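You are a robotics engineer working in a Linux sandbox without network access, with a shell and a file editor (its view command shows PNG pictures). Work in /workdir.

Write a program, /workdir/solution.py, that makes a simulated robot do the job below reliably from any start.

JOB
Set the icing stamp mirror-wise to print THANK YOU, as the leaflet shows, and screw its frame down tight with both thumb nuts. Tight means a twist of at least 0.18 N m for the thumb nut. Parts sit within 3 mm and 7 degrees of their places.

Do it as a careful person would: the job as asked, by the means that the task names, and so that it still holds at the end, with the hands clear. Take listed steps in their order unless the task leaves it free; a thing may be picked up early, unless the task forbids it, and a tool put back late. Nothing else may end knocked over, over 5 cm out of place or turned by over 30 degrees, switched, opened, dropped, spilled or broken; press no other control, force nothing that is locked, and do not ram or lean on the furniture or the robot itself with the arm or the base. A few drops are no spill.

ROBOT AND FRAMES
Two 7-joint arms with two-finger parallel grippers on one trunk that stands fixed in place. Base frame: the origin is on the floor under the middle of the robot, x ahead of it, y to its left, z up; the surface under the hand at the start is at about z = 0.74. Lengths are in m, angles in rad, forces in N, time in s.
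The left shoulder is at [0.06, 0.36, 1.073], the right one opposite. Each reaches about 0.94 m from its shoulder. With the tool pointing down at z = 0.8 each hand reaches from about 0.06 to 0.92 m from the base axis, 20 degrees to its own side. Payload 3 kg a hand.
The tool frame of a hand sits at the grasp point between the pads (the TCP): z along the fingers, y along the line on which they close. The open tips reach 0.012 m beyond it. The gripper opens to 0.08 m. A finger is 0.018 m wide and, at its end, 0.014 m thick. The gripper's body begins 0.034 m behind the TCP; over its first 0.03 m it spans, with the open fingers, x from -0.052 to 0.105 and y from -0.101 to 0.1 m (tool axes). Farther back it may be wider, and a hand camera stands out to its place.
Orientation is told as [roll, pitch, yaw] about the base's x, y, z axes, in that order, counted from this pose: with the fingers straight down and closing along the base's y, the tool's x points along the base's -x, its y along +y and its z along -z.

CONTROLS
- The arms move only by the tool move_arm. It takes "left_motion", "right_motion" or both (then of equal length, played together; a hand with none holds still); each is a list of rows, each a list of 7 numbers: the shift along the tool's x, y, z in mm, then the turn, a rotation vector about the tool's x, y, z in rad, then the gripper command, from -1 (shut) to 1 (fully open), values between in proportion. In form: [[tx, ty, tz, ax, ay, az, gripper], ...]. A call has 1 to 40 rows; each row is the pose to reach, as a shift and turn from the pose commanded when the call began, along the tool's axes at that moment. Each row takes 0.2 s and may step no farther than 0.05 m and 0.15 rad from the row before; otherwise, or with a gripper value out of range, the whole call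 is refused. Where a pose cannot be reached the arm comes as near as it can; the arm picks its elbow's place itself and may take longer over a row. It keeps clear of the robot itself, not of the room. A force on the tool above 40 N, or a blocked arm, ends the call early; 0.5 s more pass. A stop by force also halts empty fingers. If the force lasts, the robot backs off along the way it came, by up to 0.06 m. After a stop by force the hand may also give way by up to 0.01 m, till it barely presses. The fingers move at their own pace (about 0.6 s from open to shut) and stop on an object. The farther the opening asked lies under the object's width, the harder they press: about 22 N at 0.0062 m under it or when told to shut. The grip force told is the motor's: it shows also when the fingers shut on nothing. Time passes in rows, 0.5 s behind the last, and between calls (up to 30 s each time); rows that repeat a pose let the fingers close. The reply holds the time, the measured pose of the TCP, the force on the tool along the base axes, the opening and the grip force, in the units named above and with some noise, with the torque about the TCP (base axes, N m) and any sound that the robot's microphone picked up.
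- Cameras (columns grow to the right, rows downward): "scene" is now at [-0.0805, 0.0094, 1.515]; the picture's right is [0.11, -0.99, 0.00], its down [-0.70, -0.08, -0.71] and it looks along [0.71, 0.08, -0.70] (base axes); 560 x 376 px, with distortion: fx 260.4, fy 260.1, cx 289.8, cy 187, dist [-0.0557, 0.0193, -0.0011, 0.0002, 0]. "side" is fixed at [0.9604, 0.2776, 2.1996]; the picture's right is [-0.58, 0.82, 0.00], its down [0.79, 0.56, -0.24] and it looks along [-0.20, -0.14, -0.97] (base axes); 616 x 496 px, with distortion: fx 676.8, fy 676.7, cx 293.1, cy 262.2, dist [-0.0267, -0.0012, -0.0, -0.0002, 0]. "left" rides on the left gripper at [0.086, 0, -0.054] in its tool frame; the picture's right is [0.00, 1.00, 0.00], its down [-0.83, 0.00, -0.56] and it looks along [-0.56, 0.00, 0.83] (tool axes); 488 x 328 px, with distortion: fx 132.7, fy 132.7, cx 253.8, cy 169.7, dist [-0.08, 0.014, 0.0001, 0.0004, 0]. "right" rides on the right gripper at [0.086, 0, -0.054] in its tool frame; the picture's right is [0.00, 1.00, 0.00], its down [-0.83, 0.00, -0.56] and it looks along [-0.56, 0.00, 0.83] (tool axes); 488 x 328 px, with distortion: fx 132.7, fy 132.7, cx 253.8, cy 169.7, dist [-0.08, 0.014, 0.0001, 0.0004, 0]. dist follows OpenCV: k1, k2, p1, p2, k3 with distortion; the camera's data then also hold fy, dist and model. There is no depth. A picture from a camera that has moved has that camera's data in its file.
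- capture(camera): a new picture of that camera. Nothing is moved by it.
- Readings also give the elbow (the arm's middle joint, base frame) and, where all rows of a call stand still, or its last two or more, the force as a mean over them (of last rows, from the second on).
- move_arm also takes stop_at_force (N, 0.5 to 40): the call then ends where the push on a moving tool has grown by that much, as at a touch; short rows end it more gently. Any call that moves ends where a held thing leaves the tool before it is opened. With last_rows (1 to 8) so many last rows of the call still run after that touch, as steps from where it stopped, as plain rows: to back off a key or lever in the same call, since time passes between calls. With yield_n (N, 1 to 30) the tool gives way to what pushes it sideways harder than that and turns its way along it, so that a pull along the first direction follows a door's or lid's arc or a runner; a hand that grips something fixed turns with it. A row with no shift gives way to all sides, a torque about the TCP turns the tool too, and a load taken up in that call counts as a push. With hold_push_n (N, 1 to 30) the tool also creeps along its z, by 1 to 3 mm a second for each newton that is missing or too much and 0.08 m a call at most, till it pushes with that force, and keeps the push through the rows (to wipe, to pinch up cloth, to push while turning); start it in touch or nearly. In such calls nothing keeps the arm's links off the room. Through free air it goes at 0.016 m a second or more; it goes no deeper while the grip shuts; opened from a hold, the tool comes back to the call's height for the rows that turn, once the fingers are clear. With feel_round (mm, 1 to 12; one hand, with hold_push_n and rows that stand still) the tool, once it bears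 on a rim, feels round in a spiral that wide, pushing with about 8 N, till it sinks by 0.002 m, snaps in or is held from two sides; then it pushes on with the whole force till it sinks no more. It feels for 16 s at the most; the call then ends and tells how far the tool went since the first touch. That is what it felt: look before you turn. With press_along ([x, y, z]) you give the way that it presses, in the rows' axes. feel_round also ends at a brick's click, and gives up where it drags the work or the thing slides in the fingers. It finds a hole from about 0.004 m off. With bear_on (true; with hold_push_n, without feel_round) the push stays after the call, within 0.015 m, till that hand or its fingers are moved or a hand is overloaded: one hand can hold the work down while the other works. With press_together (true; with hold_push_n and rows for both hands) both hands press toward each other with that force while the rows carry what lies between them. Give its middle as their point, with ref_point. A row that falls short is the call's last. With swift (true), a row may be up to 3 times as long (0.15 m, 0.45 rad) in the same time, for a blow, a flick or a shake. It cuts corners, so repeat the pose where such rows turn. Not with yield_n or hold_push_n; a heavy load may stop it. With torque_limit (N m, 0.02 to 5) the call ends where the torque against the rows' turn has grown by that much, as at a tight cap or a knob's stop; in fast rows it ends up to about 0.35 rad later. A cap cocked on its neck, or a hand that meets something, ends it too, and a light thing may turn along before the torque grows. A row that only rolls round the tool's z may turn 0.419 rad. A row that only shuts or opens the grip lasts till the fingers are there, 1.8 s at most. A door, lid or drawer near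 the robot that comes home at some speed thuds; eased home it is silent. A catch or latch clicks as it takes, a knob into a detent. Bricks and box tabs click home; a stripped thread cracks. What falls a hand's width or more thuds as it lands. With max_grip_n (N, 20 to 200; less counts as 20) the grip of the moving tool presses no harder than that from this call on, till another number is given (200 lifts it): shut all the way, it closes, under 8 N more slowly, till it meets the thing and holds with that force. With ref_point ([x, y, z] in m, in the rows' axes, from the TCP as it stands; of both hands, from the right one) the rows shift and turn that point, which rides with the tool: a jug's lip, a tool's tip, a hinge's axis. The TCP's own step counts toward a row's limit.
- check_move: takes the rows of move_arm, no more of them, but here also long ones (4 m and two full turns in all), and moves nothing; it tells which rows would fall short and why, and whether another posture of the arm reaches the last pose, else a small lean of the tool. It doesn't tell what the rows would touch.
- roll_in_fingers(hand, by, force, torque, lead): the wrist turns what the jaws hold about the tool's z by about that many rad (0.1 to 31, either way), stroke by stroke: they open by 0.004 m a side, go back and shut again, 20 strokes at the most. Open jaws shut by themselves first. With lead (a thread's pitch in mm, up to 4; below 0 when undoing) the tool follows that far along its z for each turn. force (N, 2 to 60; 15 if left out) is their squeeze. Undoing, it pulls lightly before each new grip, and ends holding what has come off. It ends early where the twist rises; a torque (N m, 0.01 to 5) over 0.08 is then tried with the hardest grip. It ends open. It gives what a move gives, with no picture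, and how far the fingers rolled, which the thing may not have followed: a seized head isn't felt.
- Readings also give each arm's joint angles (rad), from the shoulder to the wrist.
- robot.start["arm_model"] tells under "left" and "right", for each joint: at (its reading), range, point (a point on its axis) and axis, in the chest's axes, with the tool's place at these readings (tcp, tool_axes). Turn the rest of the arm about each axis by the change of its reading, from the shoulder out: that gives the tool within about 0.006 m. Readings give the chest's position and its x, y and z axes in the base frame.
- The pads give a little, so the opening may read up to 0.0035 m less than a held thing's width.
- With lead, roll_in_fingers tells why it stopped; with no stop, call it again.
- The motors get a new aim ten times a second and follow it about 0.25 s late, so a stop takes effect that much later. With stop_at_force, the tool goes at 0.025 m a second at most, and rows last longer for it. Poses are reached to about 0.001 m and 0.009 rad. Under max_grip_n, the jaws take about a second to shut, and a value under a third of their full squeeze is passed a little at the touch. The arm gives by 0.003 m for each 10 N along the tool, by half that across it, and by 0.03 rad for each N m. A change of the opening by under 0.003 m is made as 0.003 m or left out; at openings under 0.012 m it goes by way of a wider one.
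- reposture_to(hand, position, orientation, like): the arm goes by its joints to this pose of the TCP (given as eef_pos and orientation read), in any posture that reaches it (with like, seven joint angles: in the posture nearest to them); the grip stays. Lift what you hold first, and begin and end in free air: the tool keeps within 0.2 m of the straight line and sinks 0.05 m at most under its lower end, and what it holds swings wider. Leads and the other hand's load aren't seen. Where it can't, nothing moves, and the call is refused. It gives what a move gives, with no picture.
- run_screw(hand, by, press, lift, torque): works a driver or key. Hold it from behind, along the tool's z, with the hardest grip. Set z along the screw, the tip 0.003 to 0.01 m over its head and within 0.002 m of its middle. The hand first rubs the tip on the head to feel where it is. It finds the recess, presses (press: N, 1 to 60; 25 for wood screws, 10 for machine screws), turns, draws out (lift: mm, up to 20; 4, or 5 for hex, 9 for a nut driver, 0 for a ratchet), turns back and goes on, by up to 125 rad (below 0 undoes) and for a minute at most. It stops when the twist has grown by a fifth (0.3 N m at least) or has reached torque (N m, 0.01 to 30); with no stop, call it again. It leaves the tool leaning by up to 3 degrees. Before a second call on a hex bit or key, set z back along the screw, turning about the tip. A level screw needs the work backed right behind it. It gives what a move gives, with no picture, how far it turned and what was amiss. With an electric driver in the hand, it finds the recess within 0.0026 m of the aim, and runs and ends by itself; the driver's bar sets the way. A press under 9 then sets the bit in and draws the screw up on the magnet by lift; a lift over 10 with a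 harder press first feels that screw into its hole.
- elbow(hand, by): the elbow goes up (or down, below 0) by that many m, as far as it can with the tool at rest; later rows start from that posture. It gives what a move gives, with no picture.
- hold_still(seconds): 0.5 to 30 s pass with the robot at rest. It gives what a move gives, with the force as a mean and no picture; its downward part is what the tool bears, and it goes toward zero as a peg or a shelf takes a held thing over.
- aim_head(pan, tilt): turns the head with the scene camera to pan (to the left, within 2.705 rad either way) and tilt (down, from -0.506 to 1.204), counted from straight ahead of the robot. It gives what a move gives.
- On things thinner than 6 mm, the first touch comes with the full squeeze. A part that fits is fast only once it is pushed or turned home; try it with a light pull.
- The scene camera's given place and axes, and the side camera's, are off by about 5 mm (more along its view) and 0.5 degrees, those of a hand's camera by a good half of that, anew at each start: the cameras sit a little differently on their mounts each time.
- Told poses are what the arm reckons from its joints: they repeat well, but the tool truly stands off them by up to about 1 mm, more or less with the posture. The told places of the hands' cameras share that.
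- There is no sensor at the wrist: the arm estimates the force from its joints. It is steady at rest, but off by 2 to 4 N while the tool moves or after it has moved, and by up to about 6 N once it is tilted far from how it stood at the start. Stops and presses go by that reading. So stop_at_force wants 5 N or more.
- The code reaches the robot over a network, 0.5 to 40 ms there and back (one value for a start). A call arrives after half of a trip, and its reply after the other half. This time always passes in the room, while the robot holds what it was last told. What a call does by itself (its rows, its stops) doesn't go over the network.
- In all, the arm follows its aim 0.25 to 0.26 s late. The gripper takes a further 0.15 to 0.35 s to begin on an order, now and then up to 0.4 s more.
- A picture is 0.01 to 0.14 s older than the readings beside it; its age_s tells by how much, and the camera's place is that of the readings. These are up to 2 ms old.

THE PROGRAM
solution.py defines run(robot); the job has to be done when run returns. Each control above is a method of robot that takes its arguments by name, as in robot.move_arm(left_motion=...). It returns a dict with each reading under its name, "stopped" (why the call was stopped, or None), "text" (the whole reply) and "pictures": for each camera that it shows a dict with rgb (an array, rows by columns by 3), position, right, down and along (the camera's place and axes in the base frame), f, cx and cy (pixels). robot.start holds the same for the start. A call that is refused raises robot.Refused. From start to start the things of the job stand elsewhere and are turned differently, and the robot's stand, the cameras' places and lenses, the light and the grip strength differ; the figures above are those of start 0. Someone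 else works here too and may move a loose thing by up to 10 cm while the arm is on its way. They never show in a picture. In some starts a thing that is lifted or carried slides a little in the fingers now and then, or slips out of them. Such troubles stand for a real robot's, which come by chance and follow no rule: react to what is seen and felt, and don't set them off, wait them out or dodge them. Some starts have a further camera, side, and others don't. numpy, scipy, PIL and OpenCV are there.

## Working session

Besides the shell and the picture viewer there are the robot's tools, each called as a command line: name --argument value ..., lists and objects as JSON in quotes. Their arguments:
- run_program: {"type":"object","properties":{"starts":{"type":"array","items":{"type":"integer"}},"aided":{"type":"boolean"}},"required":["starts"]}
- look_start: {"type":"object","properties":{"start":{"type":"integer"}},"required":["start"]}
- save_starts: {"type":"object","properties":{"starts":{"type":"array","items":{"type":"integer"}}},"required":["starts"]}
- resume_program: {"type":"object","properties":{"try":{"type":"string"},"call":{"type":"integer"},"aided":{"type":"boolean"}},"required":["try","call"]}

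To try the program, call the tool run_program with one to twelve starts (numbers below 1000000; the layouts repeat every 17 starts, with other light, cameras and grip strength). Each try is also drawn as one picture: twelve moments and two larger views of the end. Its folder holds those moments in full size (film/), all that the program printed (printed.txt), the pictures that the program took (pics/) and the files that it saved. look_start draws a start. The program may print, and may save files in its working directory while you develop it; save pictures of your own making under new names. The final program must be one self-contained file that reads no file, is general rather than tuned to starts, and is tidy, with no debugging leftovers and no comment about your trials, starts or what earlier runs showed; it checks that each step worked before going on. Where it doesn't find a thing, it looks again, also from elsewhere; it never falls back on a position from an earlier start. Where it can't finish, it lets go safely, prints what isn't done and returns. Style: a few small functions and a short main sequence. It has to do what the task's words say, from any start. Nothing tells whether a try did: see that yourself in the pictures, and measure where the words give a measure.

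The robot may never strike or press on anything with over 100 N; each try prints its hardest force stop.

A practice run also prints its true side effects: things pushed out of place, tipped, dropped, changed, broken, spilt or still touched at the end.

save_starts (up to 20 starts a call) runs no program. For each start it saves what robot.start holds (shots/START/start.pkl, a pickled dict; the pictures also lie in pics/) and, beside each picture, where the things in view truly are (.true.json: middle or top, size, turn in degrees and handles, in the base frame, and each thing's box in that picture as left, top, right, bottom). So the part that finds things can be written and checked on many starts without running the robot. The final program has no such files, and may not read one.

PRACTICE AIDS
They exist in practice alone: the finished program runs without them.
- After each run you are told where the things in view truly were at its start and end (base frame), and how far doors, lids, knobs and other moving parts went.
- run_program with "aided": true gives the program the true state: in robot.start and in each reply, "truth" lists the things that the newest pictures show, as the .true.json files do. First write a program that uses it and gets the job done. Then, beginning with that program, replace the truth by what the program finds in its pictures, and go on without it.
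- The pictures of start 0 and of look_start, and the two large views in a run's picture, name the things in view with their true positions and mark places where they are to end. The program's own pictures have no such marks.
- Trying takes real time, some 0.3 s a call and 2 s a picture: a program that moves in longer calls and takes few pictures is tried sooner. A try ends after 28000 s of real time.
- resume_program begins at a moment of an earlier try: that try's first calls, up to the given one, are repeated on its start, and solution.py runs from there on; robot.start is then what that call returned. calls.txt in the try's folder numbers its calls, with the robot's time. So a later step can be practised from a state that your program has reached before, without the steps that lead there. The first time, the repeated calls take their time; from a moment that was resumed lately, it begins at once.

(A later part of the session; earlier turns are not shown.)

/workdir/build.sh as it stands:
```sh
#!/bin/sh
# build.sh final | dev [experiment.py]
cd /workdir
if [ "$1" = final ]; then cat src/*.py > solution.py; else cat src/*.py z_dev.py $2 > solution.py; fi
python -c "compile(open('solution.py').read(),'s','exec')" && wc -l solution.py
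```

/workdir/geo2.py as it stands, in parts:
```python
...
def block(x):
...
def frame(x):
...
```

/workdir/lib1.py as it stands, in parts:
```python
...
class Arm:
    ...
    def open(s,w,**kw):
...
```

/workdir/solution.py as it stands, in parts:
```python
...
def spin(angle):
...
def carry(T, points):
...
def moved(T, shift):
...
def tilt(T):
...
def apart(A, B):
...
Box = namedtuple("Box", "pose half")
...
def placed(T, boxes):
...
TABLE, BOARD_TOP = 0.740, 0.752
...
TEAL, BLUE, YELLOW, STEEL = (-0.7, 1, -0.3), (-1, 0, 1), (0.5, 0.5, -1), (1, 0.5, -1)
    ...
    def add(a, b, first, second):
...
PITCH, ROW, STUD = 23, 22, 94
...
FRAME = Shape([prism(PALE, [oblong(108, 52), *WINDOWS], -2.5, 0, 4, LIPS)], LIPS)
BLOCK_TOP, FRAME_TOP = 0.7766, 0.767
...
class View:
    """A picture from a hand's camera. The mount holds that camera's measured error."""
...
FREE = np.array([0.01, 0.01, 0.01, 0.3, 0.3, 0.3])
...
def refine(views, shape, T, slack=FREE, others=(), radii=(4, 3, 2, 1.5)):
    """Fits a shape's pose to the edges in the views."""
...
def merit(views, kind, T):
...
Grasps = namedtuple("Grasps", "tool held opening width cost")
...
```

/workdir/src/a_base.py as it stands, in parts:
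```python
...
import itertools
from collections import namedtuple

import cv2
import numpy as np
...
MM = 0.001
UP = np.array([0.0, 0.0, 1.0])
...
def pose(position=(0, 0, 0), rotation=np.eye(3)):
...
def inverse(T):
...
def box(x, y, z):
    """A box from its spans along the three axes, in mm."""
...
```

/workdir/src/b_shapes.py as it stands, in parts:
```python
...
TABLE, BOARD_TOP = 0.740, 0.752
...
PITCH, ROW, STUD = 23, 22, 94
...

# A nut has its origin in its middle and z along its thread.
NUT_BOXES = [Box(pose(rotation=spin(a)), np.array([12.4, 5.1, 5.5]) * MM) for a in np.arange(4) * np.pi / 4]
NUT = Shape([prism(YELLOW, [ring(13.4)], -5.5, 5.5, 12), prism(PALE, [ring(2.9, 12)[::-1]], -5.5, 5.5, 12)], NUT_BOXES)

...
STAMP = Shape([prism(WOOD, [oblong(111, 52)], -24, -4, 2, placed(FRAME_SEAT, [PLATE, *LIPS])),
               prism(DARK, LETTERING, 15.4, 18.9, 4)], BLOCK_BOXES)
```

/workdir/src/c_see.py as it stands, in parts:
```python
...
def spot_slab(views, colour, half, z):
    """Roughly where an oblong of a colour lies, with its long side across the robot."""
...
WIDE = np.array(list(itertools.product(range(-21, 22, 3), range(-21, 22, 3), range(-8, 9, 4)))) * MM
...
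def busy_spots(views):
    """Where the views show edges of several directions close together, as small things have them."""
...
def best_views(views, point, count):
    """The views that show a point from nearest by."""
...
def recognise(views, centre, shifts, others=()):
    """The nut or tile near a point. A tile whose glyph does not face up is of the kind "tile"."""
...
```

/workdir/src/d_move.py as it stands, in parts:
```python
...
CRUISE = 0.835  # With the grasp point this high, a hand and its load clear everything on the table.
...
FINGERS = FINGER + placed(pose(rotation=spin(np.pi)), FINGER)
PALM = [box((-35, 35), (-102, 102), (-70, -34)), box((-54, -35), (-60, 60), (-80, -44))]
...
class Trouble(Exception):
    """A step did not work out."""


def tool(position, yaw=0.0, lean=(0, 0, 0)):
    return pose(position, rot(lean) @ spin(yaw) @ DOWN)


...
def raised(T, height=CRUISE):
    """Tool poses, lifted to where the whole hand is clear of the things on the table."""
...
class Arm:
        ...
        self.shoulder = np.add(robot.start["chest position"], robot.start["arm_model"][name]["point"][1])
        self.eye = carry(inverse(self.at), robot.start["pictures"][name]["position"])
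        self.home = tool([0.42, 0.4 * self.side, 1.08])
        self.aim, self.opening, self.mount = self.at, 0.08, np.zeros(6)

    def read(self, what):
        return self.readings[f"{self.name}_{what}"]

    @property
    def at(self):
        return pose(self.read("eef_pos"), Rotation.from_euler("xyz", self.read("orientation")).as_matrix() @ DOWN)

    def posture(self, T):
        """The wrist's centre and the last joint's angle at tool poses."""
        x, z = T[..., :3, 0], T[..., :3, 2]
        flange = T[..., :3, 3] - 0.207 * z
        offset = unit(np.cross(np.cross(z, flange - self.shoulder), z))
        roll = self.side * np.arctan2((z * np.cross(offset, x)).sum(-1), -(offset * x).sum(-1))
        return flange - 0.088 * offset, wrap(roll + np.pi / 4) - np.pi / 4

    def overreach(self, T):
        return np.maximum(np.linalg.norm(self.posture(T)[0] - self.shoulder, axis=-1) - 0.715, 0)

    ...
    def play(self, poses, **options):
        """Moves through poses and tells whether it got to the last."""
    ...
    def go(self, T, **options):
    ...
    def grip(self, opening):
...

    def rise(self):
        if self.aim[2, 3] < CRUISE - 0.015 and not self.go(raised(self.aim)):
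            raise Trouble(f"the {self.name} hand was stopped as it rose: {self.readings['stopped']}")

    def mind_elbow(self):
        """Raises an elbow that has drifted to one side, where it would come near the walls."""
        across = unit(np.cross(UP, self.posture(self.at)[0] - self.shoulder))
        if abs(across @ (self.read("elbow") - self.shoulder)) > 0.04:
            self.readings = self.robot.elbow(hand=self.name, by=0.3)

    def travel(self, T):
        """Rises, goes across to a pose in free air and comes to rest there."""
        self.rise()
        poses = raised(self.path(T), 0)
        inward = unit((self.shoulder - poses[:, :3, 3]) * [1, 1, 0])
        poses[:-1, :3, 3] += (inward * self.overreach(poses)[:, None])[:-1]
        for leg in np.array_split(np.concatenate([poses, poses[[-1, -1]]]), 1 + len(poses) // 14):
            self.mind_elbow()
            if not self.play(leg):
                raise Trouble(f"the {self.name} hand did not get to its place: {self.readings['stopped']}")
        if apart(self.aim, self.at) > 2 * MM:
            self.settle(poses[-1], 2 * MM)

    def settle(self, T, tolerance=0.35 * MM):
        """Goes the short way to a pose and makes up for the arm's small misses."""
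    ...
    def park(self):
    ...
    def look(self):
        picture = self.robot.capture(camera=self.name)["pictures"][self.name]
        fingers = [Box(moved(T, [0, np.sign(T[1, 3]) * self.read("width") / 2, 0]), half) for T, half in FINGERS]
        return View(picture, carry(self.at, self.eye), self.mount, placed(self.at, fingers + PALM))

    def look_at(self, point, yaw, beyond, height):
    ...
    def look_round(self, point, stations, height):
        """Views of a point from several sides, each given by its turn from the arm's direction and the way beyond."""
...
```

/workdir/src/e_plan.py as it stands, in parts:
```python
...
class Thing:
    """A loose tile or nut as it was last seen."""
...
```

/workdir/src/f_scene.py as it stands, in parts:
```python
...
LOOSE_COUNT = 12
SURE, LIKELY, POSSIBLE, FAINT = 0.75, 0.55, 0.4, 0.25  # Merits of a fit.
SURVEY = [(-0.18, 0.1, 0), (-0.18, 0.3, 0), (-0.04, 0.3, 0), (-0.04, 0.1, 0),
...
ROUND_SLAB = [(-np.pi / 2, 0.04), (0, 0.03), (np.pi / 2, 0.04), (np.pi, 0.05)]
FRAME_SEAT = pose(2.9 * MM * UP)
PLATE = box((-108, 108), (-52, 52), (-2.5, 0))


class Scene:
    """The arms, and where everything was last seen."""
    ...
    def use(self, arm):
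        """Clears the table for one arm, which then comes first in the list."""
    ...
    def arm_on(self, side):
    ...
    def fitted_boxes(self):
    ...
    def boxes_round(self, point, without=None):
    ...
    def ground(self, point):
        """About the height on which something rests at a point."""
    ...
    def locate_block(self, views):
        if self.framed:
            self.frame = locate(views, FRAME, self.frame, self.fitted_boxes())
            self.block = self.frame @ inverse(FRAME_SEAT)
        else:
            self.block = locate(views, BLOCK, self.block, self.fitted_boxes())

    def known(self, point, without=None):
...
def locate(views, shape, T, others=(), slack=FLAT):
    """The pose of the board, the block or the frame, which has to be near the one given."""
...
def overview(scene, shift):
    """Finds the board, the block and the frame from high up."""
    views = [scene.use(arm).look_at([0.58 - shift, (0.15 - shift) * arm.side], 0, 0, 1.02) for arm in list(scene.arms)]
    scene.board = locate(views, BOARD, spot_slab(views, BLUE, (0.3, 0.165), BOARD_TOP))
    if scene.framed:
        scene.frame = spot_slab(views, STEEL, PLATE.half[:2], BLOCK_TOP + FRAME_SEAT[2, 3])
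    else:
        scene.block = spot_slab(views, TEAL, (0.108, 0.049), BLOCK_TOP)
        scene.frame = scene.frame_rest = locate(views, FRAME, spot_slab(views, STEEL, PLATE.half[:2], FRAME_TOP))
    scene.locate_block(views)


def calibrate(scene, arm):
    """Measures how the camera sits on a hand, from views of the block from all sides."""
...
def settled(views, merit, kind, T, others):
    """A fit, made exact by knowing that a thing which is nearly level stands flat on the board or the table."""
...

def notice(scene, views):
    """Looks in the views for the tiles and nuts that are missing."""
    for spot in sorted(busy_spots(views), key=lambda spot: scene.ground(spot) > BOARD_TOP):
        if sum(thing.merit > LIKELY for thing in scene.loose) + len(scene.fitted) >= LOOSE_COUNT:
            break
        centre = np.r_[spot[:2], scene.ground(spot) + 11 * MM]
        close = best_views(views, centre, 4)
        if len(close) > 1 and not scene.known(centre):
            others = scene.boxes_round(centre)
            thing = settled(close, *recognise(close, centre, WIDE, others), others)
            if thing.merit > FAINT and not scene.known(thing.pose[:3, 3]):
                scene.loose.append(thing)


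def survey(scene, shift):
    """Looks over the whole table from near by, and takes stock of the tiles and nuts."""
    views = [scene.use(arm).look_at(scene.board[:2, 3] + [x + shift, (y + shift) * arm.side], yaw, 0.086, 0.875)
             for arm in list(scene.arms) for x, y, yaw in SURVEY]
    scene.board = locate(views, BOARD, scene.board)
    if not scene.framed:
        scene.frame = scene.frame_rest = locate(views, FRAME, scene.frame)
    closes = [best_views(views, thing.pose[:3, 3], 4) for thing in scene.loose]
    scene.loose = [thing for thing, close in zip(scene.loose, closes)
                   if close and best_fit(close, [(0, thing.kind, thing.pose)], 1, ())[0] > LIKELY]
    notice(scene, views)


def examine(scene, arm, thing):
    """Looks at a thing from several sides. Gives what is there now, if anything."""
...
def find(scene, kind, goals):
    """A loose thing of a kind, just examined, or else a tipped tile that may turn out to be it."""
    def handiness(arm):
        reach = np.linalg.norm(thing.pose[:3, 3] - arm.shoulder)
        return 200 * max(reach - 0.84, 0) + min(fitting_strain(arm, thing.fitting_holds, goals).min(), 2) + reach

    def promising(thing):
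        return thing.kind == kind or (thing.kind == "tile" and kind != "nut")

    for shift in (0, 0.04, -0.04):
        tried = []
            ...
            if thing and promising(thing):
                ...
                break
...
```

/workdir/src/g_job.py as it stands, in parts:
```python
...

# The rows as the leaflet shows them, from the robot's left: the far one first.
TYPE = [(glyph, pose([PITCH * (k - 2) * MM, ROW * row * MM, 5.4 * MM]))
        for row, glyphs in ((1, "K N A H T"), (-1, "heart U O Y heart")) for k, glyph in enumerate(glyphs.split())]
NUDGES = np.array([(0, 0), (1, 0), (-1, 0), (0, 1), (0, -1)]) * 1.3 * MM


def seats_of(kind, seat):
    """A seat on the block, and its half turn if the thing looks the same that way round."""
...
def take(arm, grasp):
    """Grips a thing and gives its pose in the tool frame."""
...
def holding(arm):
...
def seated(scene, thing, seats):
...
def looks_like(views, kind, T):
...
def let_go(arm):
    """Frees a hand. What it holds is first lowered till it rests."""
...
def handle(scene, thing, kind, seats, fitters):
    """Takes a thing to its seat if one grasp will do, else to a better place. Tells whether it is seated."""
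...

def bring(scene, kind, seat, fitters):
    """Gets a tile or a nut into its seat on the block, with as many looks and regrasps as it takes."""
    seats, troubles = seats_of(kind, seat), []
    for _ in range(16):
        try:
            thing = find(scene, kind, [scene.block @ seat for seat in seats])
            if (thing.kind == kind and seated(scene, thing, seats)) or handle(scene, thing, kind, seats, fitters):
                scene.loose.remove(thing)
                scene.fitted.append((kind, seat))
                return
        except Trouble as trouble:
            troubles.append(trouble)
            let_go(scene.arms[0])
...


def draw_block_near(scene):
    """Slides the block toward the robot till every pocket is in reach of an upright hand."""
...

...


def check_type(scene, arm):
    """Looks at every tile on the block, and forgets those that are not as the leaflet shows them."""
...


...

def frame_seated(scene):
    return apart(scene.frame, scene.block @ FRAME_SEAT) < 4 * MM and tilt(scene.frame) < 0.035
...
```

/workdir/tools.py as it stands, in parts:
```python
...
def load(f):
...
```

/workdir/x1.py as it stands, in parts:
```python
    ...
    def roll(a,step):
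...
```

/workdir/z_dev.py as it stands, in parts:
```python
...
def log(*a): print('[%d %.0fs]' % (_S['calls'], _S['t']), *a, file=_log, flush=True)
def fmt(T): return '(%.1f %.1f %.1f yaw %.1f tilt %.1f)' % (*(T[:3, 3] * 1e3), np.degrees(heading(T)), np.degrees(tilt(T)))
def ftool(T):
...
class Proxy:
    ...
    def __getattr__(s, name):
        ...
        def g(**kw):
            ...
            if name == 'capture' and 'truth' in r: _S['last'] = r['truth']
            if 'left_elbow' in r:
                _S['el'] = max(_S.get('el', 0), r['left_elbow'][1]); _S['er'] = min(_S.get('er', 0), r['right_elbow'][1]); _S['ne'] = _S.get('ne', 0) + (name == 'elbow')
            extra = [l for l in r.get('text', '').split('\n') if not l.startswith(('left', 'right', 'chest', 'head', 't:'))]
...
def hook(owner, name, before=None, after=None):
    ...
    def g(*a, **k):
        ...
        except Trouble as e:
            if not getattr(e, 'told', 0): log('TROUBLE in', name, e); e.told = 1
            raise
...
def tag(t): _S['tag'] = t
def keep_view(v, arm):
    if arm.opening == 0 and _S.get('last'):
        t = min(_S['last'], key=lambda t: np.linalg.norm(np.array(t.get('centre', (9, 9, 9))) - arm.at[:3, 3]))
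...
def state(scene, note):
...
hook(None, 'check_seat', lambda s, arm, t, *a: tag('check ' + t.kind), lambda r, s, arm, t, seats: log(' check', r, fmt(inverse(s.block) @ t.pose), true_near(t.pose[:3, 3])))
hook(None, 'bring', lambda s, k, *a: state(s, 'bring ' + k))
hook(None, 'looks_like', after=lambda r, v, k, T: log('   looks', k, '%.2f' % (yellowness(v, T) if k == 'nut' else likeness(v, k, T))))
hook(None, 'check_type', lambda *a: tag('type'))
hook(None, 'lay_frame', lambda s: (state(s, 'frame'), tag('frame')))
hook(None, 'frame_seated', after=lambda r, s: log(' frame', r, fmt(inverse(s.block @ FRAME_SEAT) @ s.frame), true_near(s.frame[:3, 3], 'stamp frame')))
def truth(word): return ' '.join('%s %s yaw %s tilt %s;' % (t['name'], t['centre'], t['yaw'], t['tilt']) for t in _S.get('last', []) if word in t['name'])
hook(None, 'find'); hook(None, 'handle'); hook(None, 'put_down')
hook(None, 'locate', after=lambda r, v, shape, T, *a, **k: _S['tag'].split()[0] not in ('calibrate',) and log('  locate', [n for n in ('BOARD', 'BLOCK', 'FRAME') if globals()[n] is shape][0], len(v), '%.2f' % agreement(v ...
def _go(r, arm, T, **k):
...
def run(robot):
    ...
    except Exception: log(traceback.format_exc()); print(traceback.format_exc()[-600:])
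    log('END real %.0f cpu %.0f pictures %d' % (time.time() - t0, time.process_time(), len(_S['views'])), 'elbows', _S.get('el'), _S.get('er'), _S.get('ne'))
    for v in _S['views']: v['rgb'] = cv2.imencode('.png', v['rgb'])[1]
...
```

View /workdir/v/a.png

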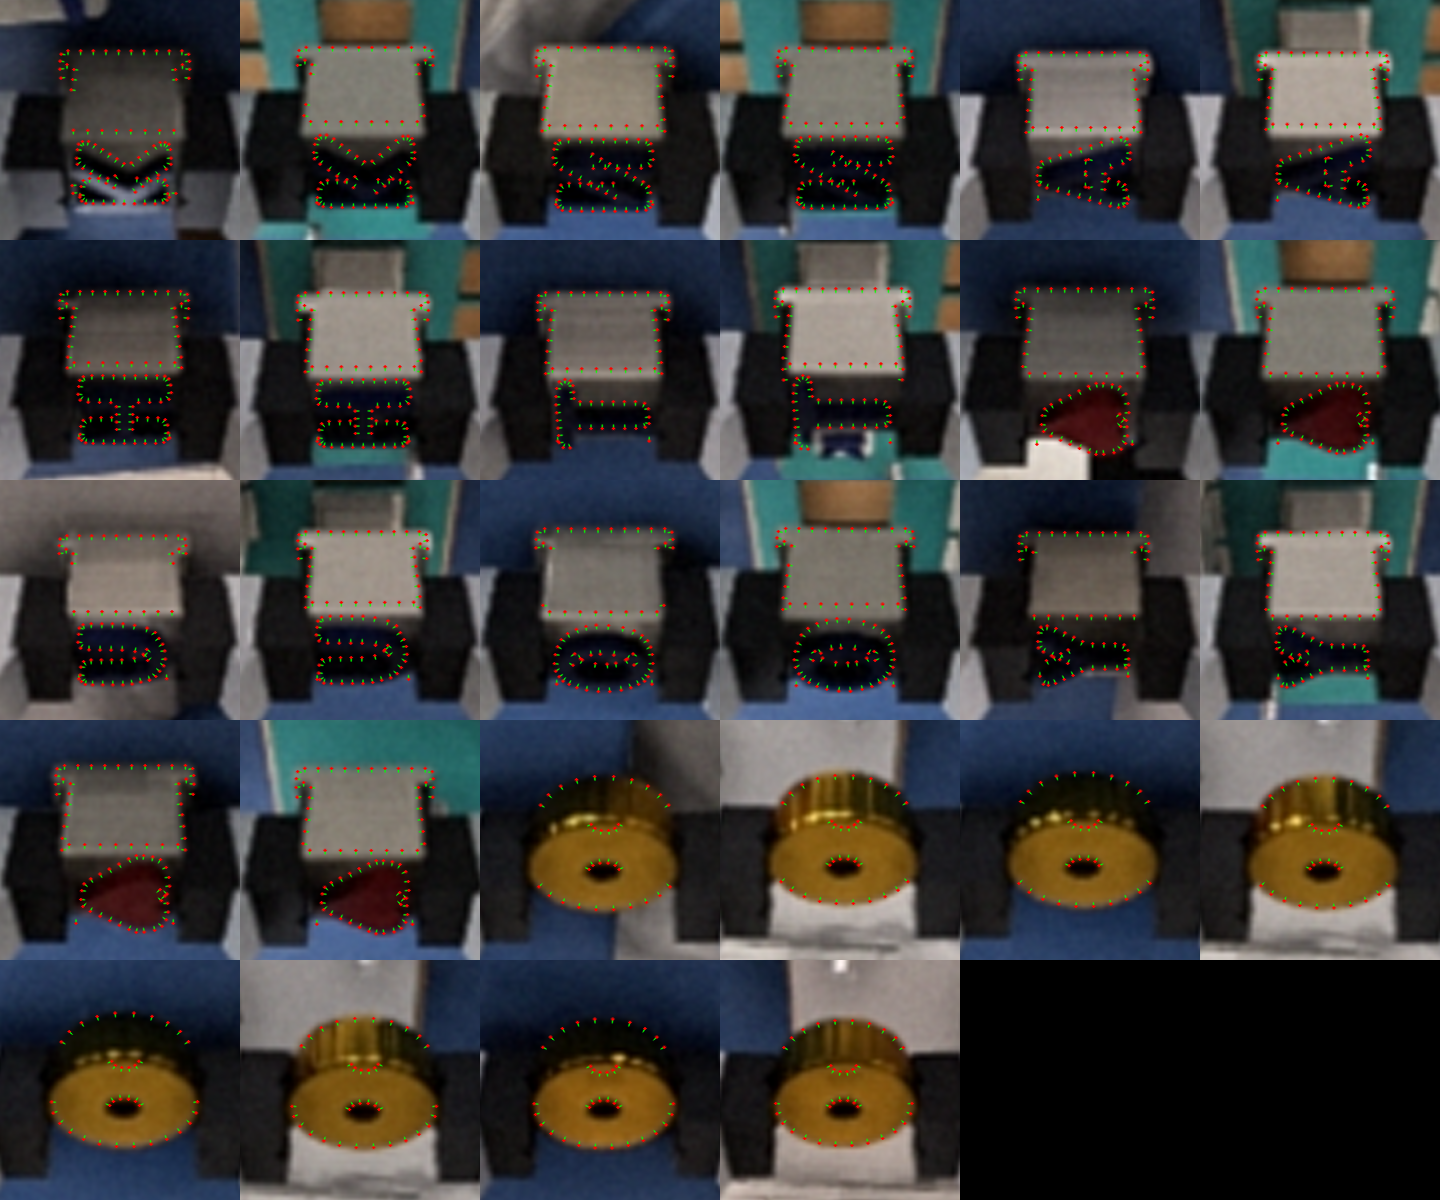

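```bash
cd /workdir && python - <<'E'
import re
def sub(path,a,b,n=1):
    s=open(path).read();assert s.count(a)>=1,(path,a);open(path,'w').write(s.replace(a,b) if n==0 else s.replace(a,b,n))
F='src/f_scene.py';G='src/g_job.py';D='src/d_move.py';A='src/a_base.py'
sub(F,'''FRAME_SEAT = pose(2.9 * MM * UP)
PLATE = box((-108, 108), (-52, 52), (-2.5, 0))
''','''SHIFTS = (0, 0.04, -0.04)  # By how much the camera's stations move when it has to look again.
''')
sub(F,'SURE, LIKELY, POSSIBLE, FAINT = 0.75, 0.55, 0.4, 0.25','SURE, LIKELY, POSSIBLE = 0.75, 0.55, 0.4')
sub(F,'''            self.frame = locate(views, FRAME, self.frame, self.fitted_boxes())
            self.block = self.frame @ inverse(FRAME_SEAT)
''','''            self.block = locate(views, STAMP, self.block)
            self.frame = self.block @ FRAME_SEAT
''')
sub(F,'''        scene.frame = spot_slab(views, STEEL, PLATE.half[:2], BLOCK_TOP + FRAME_SEAT[2, 3])
''','''        scene.block = spot_slab(views, STEEL, PLATE.half[:2], BLOCK_TOP + FRAME_SEAT[2, 3]) @ inverse(FRAME_SEAT)
''')
sub(F,'scene.frame = scene.frame_rest = locate(views, FRAME, spot_slab','scene.frame = locate(views, FRAME, spot_slab')
sub(F,'scene.frame = scene.frame_rest = locate(views, FRAME, scene.frame)','scene.frame = locate(views, FRAME, scene.frame)')
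s=open(F).read()
a=s.index('def notice(');b=s.index('def survey(')
s=s[:a]+'''def notice(scene, views, hunches=0):
    """Looks in the views for the tiles and nuts that are missing. Of the busiest spots, so many are noted anyway."""
    for rank, spot in enumerate(sorted(busy_spots(views), key=lambda spot: scene.ground(spot) > BOARD_TOP)):
        if sum(thing.merit > LIKELY for thing in scene.loose) + len(scene.fitted) >= LOOSE_COUNT:
            break
        centre = np.r_[spot[:2], scene.ground(spot) + 11 * MM]
        close = best_views(views, centre, 4)
        if len(close) > 1 and not scene.known(centre):
            others = scene.boxes_round(centre)
            thing = settled(close, *recognise(close, centre, WIDE, others), others)
            if thing.merit > POSSIBLE:
                if not scene.known(thing.pose[:3, 3]):
                    scene.loose.append(thing)
            elif rank < hunches and scene.ground(spot) < BOARD_TOP:
                scene.loose.append(Thing(POSSIBLE / (2 + rank), "tile", pose(centre)))


'''+s[b:]
s=s.replace('''> LIKELY]
    notice(scene, views)''','''> LIKELY]
    notice(scene, views, hunches=18)''')
a=s.index('    for shift in (0, 0.04, -0.04):')
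s=s[:a]+'''    for shift in SHIFTS:
        tried = []
        while options := [thing for thing in scene.loose if thing not in tried and (promising(thing) or thing.merit < SURE or shift)]:
            thing = max(options, key=lambda thing: (thing.kind == kind, promising(thing), thing.merit))
            seen = examine(scene, min(scene.arms, key=handiness), thing)
            if seen and promising(seen):
                return seen
            tried.append(seen)
            gone = not seen and thing.merit > LIKELY and not any(other.kind == kind for other in scene.loose)
            if gone or len(tried) > 2 * LOOSE_COUNT:
                break
        overview(scene, shift)
        survey(scene, shift)
    raise Trouble(f"the {kind} was not found")
'''
open(F,'w').write(s)
sub(G,'''# The rows as the leaflet shows them, from the robot's left: the far one first.
TYPE = [(glyph, pose([PITCH * (k - 2) * MM, ROW * row * MM, 5.4 * MM]))
        for row, glyphs in ((1, "K N A H T"), (-1, "heart U O Y heart")) for k, glyph in enumerate(glyphs.split())]
''','')
sub(D,'self.shoulder)) > 0.04:','self.shoulder)) > 0.025:')
sub(D,'1 + len(poses) // 14','1 + len(poses) // 12')
sub(A,'from collections import namedtuple\n','from collections import namedtuple\nfrom contextlib import suppress\n')
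E
sed -n '/^def let_go/,/^def handle/p' src/g_job.py
```

```text
def let_go(arm):
    """Frees a hand. What it holds is first lowered till it rests."""
    if holding(arm):
        arm.go(pose([*arm.aim[:2, 3], TABLE + 0.016], arm.aim[:3, :3]), stop_at_force=8)
    arm.grip(max(arm.opening, arm.read("width") + 10 * MM, 0.03))
    arm.rise()


def handle(scene, thing, kind, seats, fitters):
```

```bash
cd /workdir && python - <<'E'
def sub(path,a,b):
    s=open(path).read();assert s.count(a)==1,(path,a,s.count(a));open(path,'w').write(s.replace(a,b))
def between(path,a,b,new):
    s=open(path).read();i=s.index(a);j=s.index(b,i) if b else len(s);open(path,'w').write(s[:i]+new+s[j:])
F='src/f_scene.py';G='src/g_job.py';D='src/d_move.py'
sub(D,'''    """A step did not work out."""
''','''    """A step did not work out."""


class Failure(Exception):
    """A step did not work out, however often it was tried."""
''')
sub(D,'''    def posture(self, T):''','''    @property
    def hand(self):
        """The fingers and the palm as they stand."""
        fingers = [Box(moved(T, [0, np.sign(T[1, 3]) * self.read("width") / 2, 0]), half) for T, half in FINGERS]
        return placed(self.at, fingers + PALM)

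    def posture(self, T):''')
sub(D,'''        fingers = [Box(moved(T, [0, np.sign(T[1, 3]) * self.read("width") / 2, 0]), half) for T, half in FINGERS]
        return View(picture, carry(self.at, self.eye), self.mount, placed(self.at, fingers + PALM))
''','''        return View(picture, carry(self.at, self.eye), self.mount, self.hand)
''')
sub(D,'''    def rise(self):''','''    def roll(self, by, **options):
        """Turns a nut with the fingers and tells whether it came to a stop."""
        self.readings = self.robot.roll_in_fingers(hand=self.name, by=by, lead=np.sign(by) * THREAD_PITCH, **options)
        self.aim, self.opening = self.at, self.read("width") if self.read("width") > 0.03 else 0
        return bool(self.readings["stopped"])

    def rise(self):''')
sub('src/b_shapes.py','''# A nut has its origin in its middle and z along its thread.
''','''# A nut has its origin in its middle and z along its thread.
THREAD_PITCH = 1.0
''')
sub(F,'locate(views, STAMP, self.block)','locate(views, STAMP, self.block, self.arms[1].hand)')
between(G,'def let_go(','def handle(','''def let_go(arm):
    """Frees a hand. What it holds is first lowered till it rests."""
    if holding(arm):
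        arm.go(pose([*arm.aim[:2, 3], TABLE + 0.016], arm.aim[:3, :3]), stop_at_force=8)
        arm.grip(arm.read("width") + 8 * MM)
    arm.rise()


def persist(scene, attempt, *arguments):
    """Repeats an attempt till it tells of success. After a trouble it frees the hands and looks round afresh."""
    troubles = []
    for _ in range(20):
        try:
            if attempt(scene, *arguments):
                return
        except Trouble as trouble:
            troubles.append(trouble)
            if len(troubles) > 6:
                break
            with suppress(Trouble):
                for arm in scene.arms:
                    let_go(arm)
                overview(scene, SHIFTS[len(troubles) % 3])
                if len(troubles) % 3 == 0:
                    survey(scene, 0.02)
    raise Failure(troubles[-1] if troubles else "the step did not come out right in many tries")


''')
between(G,'def bring(','def draw_block_near(','''def bring(scene, kind, seat, fitters):
    """Finds a tile or a nut and takes it one move toward its seat on the block. Tells whether it is there."""
    seats = seats_of(kind, seat)
    thing = find(scene, kind, [scene.block @ seat for seat in seats])
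    if not (thing.kind == kind and seated(scene, thing, seats) or handle(scene, thing, kind, seats, fitters)):
        return False
    scene.loose.remove(thing)
    scene.fitted.append((kind, seat))
    return True


''')
between(G,'def check_type(','def frame_seated(','''def check_type(scene):
    """Looks at every tile on the block, and forgets those that are not as the leaflet shows them."""
    views = scene.use(scene.arms[0]).look_round(scene.block[:3, 3], [(0, 0.0), (np.pi / 2, 0.04)], CRUISE)
    scene.locate_block(views)
    scene.fitted = [(kind, seat) for kind, seat in scene.fitted if looks_like(views, kind, scene.block @ seat)]
    return len(scene.fitted) == len(TYPE)


def set_type(scene):
    """Fills the far row and then the near row."""
    for glyph, seat in TYPE:
        if not any(seat is filled for _, filled in scene.fitted):
            persist(scene, bring, glyph, seat, list(scene.arms))
    return check_type(scene)


''')
between(G,'def frame_seated(',None,'''def frame_seated(scene, arm, expected):
    """Looks where the frame is, and tells whether it lies flat on the block."""
    scene.frame = locate([arm.look()], FRAME, expected, slack=FREE)
    return apart(scene.frame, scene.block @ FRAME_SEAT) < 4 * MM and tilt(scene.frame) < 0.035


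def lower_frame(scene, arm, held):
    """Lowers the frame in the hand over the tiles and the studs. Tells whether it went home."""
    for nudge in NUDGES:
        scene.frame = locate([arm.look()], FRAME, arm.at @ held, slack=FREE)
        held = inverse(arm.at) @ scene.frame
        goal = scene.block @ FRAME_SEAT @ pose([*nudge, 0]) @ inverse(held)
        arm.settle(moved(goal, 24 * MM * UP))
        arm.go(goal, stop_at_force=8)
        if frame_seated(scene, arm, arm.at @ held):
            return True
        arm.rise()
    return False


def lay_frame(scene):
    """Takes the frame by its near lip and lays it on the block. If it will not go home, it goes back on its rest."""
    arm = scene.use(scene.arm_on(scene.block[1, 3]))
    lip = tool([0, -50.5 * MM, 13 * MM], np.pi / 2 * (1 - arm.side))
    arm.opening = 14 * MM
    arm.travel(raised(scene.block @ FRAME_SEAT @ lip))
    scene.locate_block([arm.look()])
    arm.travel(raised(scene.frame @ lip))
    scene.frame = locate([arm.look()], FRAME, scene.frame)
    held = take(arm, Grasps(scene.frame @ lip, inverse(lip), 14 * MM, 3 * MM, 0))
    arm.travel(raised(scene.block @ FRAME_SEAT @ lip))
    if not lower_frame(scene, arm, held):
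        arm.travel(raised(scene.frame_rest @ lip))
        let_go(arm)
        overview(scene, 0)
        persist(scene, set_type)
        return False
    arm.grip(7.5 * MM)
    arm.rise()
    scene.framed = frame_seated(scene, arm, scene.frame)
    return scene.framed


def stud_of(arm):
    """Where a nut rests on the stud at an arm's end of the block, before it is turned."""
    return pose([-arm.side * STUD * MM, 0, 14.8 * MM], spin(np.pi / 2))


def hover(scene, arm, spot, opening):
    """Takes a hand over a spot on the block and looks where the block is."""
    arm.opening = opening
    arm.travel(raised(scene.block @ spot))
    view = arm.look()
    scene.locate_block([view])
    return view


def nut_gap(scene, arm):
    """How far the nut at an arm's end of the block stands off the frame. None if there is no nut."""
    view = hover(scene, scene.use(arm), stud_of(arm) @ tool([0, 0, 0]), NUT_OPENING)
    halfway = scene.block @ moved(stud_of(arm), -3 * MM * UP)
    nut = refine([view], NUT, halfway, np.array([0.5, 0.5, 5, 0, 0, 0]) * MM, radii=(5, 3, 2, 1.5))
    return nut[2, 3] - 5.5 * MM - scene.frame[2, 3] if merit([view], "nut", nut) > POSSIBLE else None


def reach_for_nut(scene, arm, depth):
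    """Puts an arm's fingers round its nut, while the other bears down on the frame so that the block cannot turn."""
    holder = scene.use(scene.arm_on(-arm.side))
    spot = tool([arm.side * 95 * MM, -34 * MM, 18.5 * MM], np.pi / 2 * (1 + arm.side))
    hover(scene, holder, spot, 0)
    holder.go(scene.block @ spot, stop_at_force=8)
    holder.play(np.array([holder.aim] * 5), hold_push_n=12, bear_on=True)
    holder.aim = holder.at
    scene.arms.reverse()
    spot = stud_of(arm) @ tool([0, 0, depth])
    hover(scene, arm, spot, NUT_OPENING)
    if not arm.go(scene.block @ spot, stop_at_force=10) and apart(arm.at, scene.block @ spot) > 3 * MM:
        raise Trouble("the fingers met something on their way down to the nut")
    arm.settle(scene.block @ spot)


def screw_on(scene, arm):
    """Puts a nut on the stud at an arm's end of the block and runs it down. One that binds is turned back."""
    if nut_gap(scene, arm) is None:
        scene.fitted = [(kind, seat) for kind, seat in scene.fitted if apart(seat, stud_of(arm)) > MM]
        persist(scene, bring, "nut", stud_of(arm), [arm])
    reach_for_nut(scene, arm, 9 * MM)
    stopped = any(arm.roll(20, torque=TWIST) for _ in range(5))
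    gap = nut_gap(scene, arm)
    if gap is not None and gap > 3 * MM:
        reach_for_nut(scene, arm, 9 * MM)
        arm.roll(-20)
        let_go(arm)
    return stopped and gap is not None and gap <= 3 * MM


def wring(scene, arm, twist, stops, strokes):
    """Turns a nut in slow strokes with the full grip, till so many of them have met a twist. Tells whether they did."""
    for _ in range(strokes):
        centre = carry(scene.block @ stud_of(arm), 4 * MM * UP)
        arm.settle(tool(centre, 0.4), 0.7 * MM)
        arm.opening = 0
        stops -= not arm.play(tool(centre, 0.4 - 0.05 * np.r_[[0] * 5, 1:17]), torque_limit=twist)
        arm.grip(NUT_OPENING)
        scene.locate_block([arm.look()])
        if not stops:
            break
    return not stops


def tighten(scene, arm):
    """Draws a nut up tight."""
    reach_for_nut(scene, arm, 4 * MM)
    if not (arm.roll(20, torque=TWIST) and wring(scene, arm, TWIST - 0.03, 3, 8)):
        return False
    wring(scene, arm, TWIST + 0.1, 2, 12)
    gap = nut_gap(scene, arm)
    return gap is not None and gap <= 3 * MM


def prepare(scene):
    """Finds everything, and brings the block into reach."""
    overview(scene, 0)
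    scene.frame_rest = scene.frame
    for arm in list(scene.arms):
        calibrate(scene, arm)
    draw_block_near(scene)
    survey(scene, 0)
    scene.frame_rest = scene.frame
    return True


def run(robot):
    scene = Scene(robot)
    left, right = scene.arms
    steps = [("finding the stamp", prepare), ("setting the tiles", set_type), ("laying the frame", lay_frame),
             ("screwing on the left nut", screw_on, left), ("screwing on the right nut", screw_on, right),
             ("tightening the left nut", tighten, left), ("tightening the right nut", tighten, right)]
    try:
        while steps:
            persist(scene, *steps[0][1:])
            steps.pop(0)
        print("Done: the stamp is set and screwed down.")
    except (Failure, robot.Refused) as failure:
        print(f"Stopped, because {failure}. Not done: {', '.join(name for name, *_ in steps)}.")
    for arm in scene.arms:
        with suppress(Trouble, robot.Refused):
            let_go(arm)
            arm.park()
''')
sub(G,'''* 1.3 * MM
''','''* 1.3 * MM
NUT_OPENING = 35 * MM
TWIST = 0.25  # N m. It is over the 0.18 that is asked, because the arm feels a twist only roughly.
''')
Z='z_dev.py'
sub(Z,"hook(None, 'bring', lambda s, k, *a: state(s, 'bring ' + k))","hook(None, 'bring', lambda s, k, *a: state(s, 'bring ' + k))\nfor _n in ('screw_on', 'tighten'): hook(None, _n, (lambda n: lambda s, arm: (state(s, n + arm.name), tag('screw')))(_n), (lambda n: lambda r, s, arm: log(n, arm.name, r, truth('nut'), truth('stamp')))(_n))")
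sub(Z,"after=lambda r, s: log(' frame'","after=lambda r, s, *a: log(' frame'")
sub(Z,"('BOARD', 'BLOCK', 'FRAME')","('BOARD', 'BLOCK', 'FRAME', 'STAMP')")
sub(Z,"hook(None, 'find');","""hook(None, 'nut_gap', after=lambda r, s, arm: log(' gap', arm.name, r and r * 1e3, truth('nut')))
hook(None, 'wring', after=lambda r, s, arm, *a: log(' wring', a, r))
def nut_yaws(): return [(t['yaw'], t['centre']) for t in _S.get('last', []) if 'nut' in t['name'] or 'block' in t['name']]
hook(Arm, 'roll', after=lambda r, arm, *a, **k: log(' roll', r, ftool(arm.at), arm.read('width'), arm.read('moment')))
hook(Scene, 'locate_block', after=lambda r, s, v: s.framed and log('   true', fmt(s.block), nut_yaws()))
hook(None, 'persist', after=None); hook(None, 'let_go', lambda arm: log('let_go', arm.name, holding(arm)))
hook(None, 'find');""")
sub(Z,"if arm.opening == 0 and _S.get('last'):","if arm.opening == 0 and arm.read('width') > 0.001 and _S.get('last'):")
sub(Z,"    log('END real","    print('grip', _S.get('grip'), 'elbow', _S.get('el'), 'troubles', _S.get('nt', 0))\n    log('END real")
sub(Z,"log('TROUBLE in', name, e); e.told = 1","log('TROUBLE in', name, e); e.told = 1; _S['nt'] = _S.get('nt', 0) + 1")
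sub(Z,"            if 'left_elbow' in r:","            if 'left_elbow' in r:\n                _S['grip'] = max(_S.get('grip', 0), r['left_gripper_force'], r['right_gripper_force'])")
E
./build.sh dev && python -m pyflakes solution.py 2>/dev/null | head; python -c "
import pickle;d=pickle.load(open('v/state_tiles15.pkl','rb'));print(d.keys(),d['fitted'][0])"; cat runs/025_start0/calls.txt | tail -3
```

```text
1481 solution.py
dict_keys(['board', 'block', 'frame', 'frame_rest', 'fitted', 'framed', 'loose', 'arms']) ('K', array([[ 1.    ,  0.    ,  0.    , -0.046 ],
       [ 0.    ,  1.    ,  0.    ,  0.022 ],
       [ 0.    ,  0.    ,  1.    ,  0.0054],
       [ 0.    ,  0.    ,  0.    ,  1.    ]]))
254 483.4 s move_arm
255 484.8 s move_arm
256 484.8 s capture
```

```bash
cd /workdir && sed -i 's/if not any(seat is filled for _, filled in scene.fitted):/if not any(apart(seat, filled) < MM for _, filled in scene.fitted):/' src/g_job.py && cat > lint.py <<'E'
import dis,builtins,glob,types,re
src=''.join(open(f).read() for f in sorted(glob.glob('/workdir/src/[a-z]_*.py')));code=compile(src,'s','exec');G={};exec(code,G)
used=set()
def walk(c):
    for i in dis.get_instructions(c):
        if i.opname in('LOAD_GLOBAL','LOAD_NAME'):
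            used.add(i.argval)
            if i.argval not in G and not hasattr(builtins,i.argval) and i.opname=='LOAD_GLOBAL': print('undefined',i.argval,c.co_name)
    for k in c.co_consts:
        if isinstance(k,types.CodeType): walk(k)
walk(code);print('unused',[k for k in G if k not in used and not k.startswith('__')]);print('longest',max(map(len,src.split('\n'))),'lines',src.count('\n'))
E
python lint.py && ./build.sh dev
```

```text
unused ['run']
longest 138 lines 1375
1481 solution.py
```

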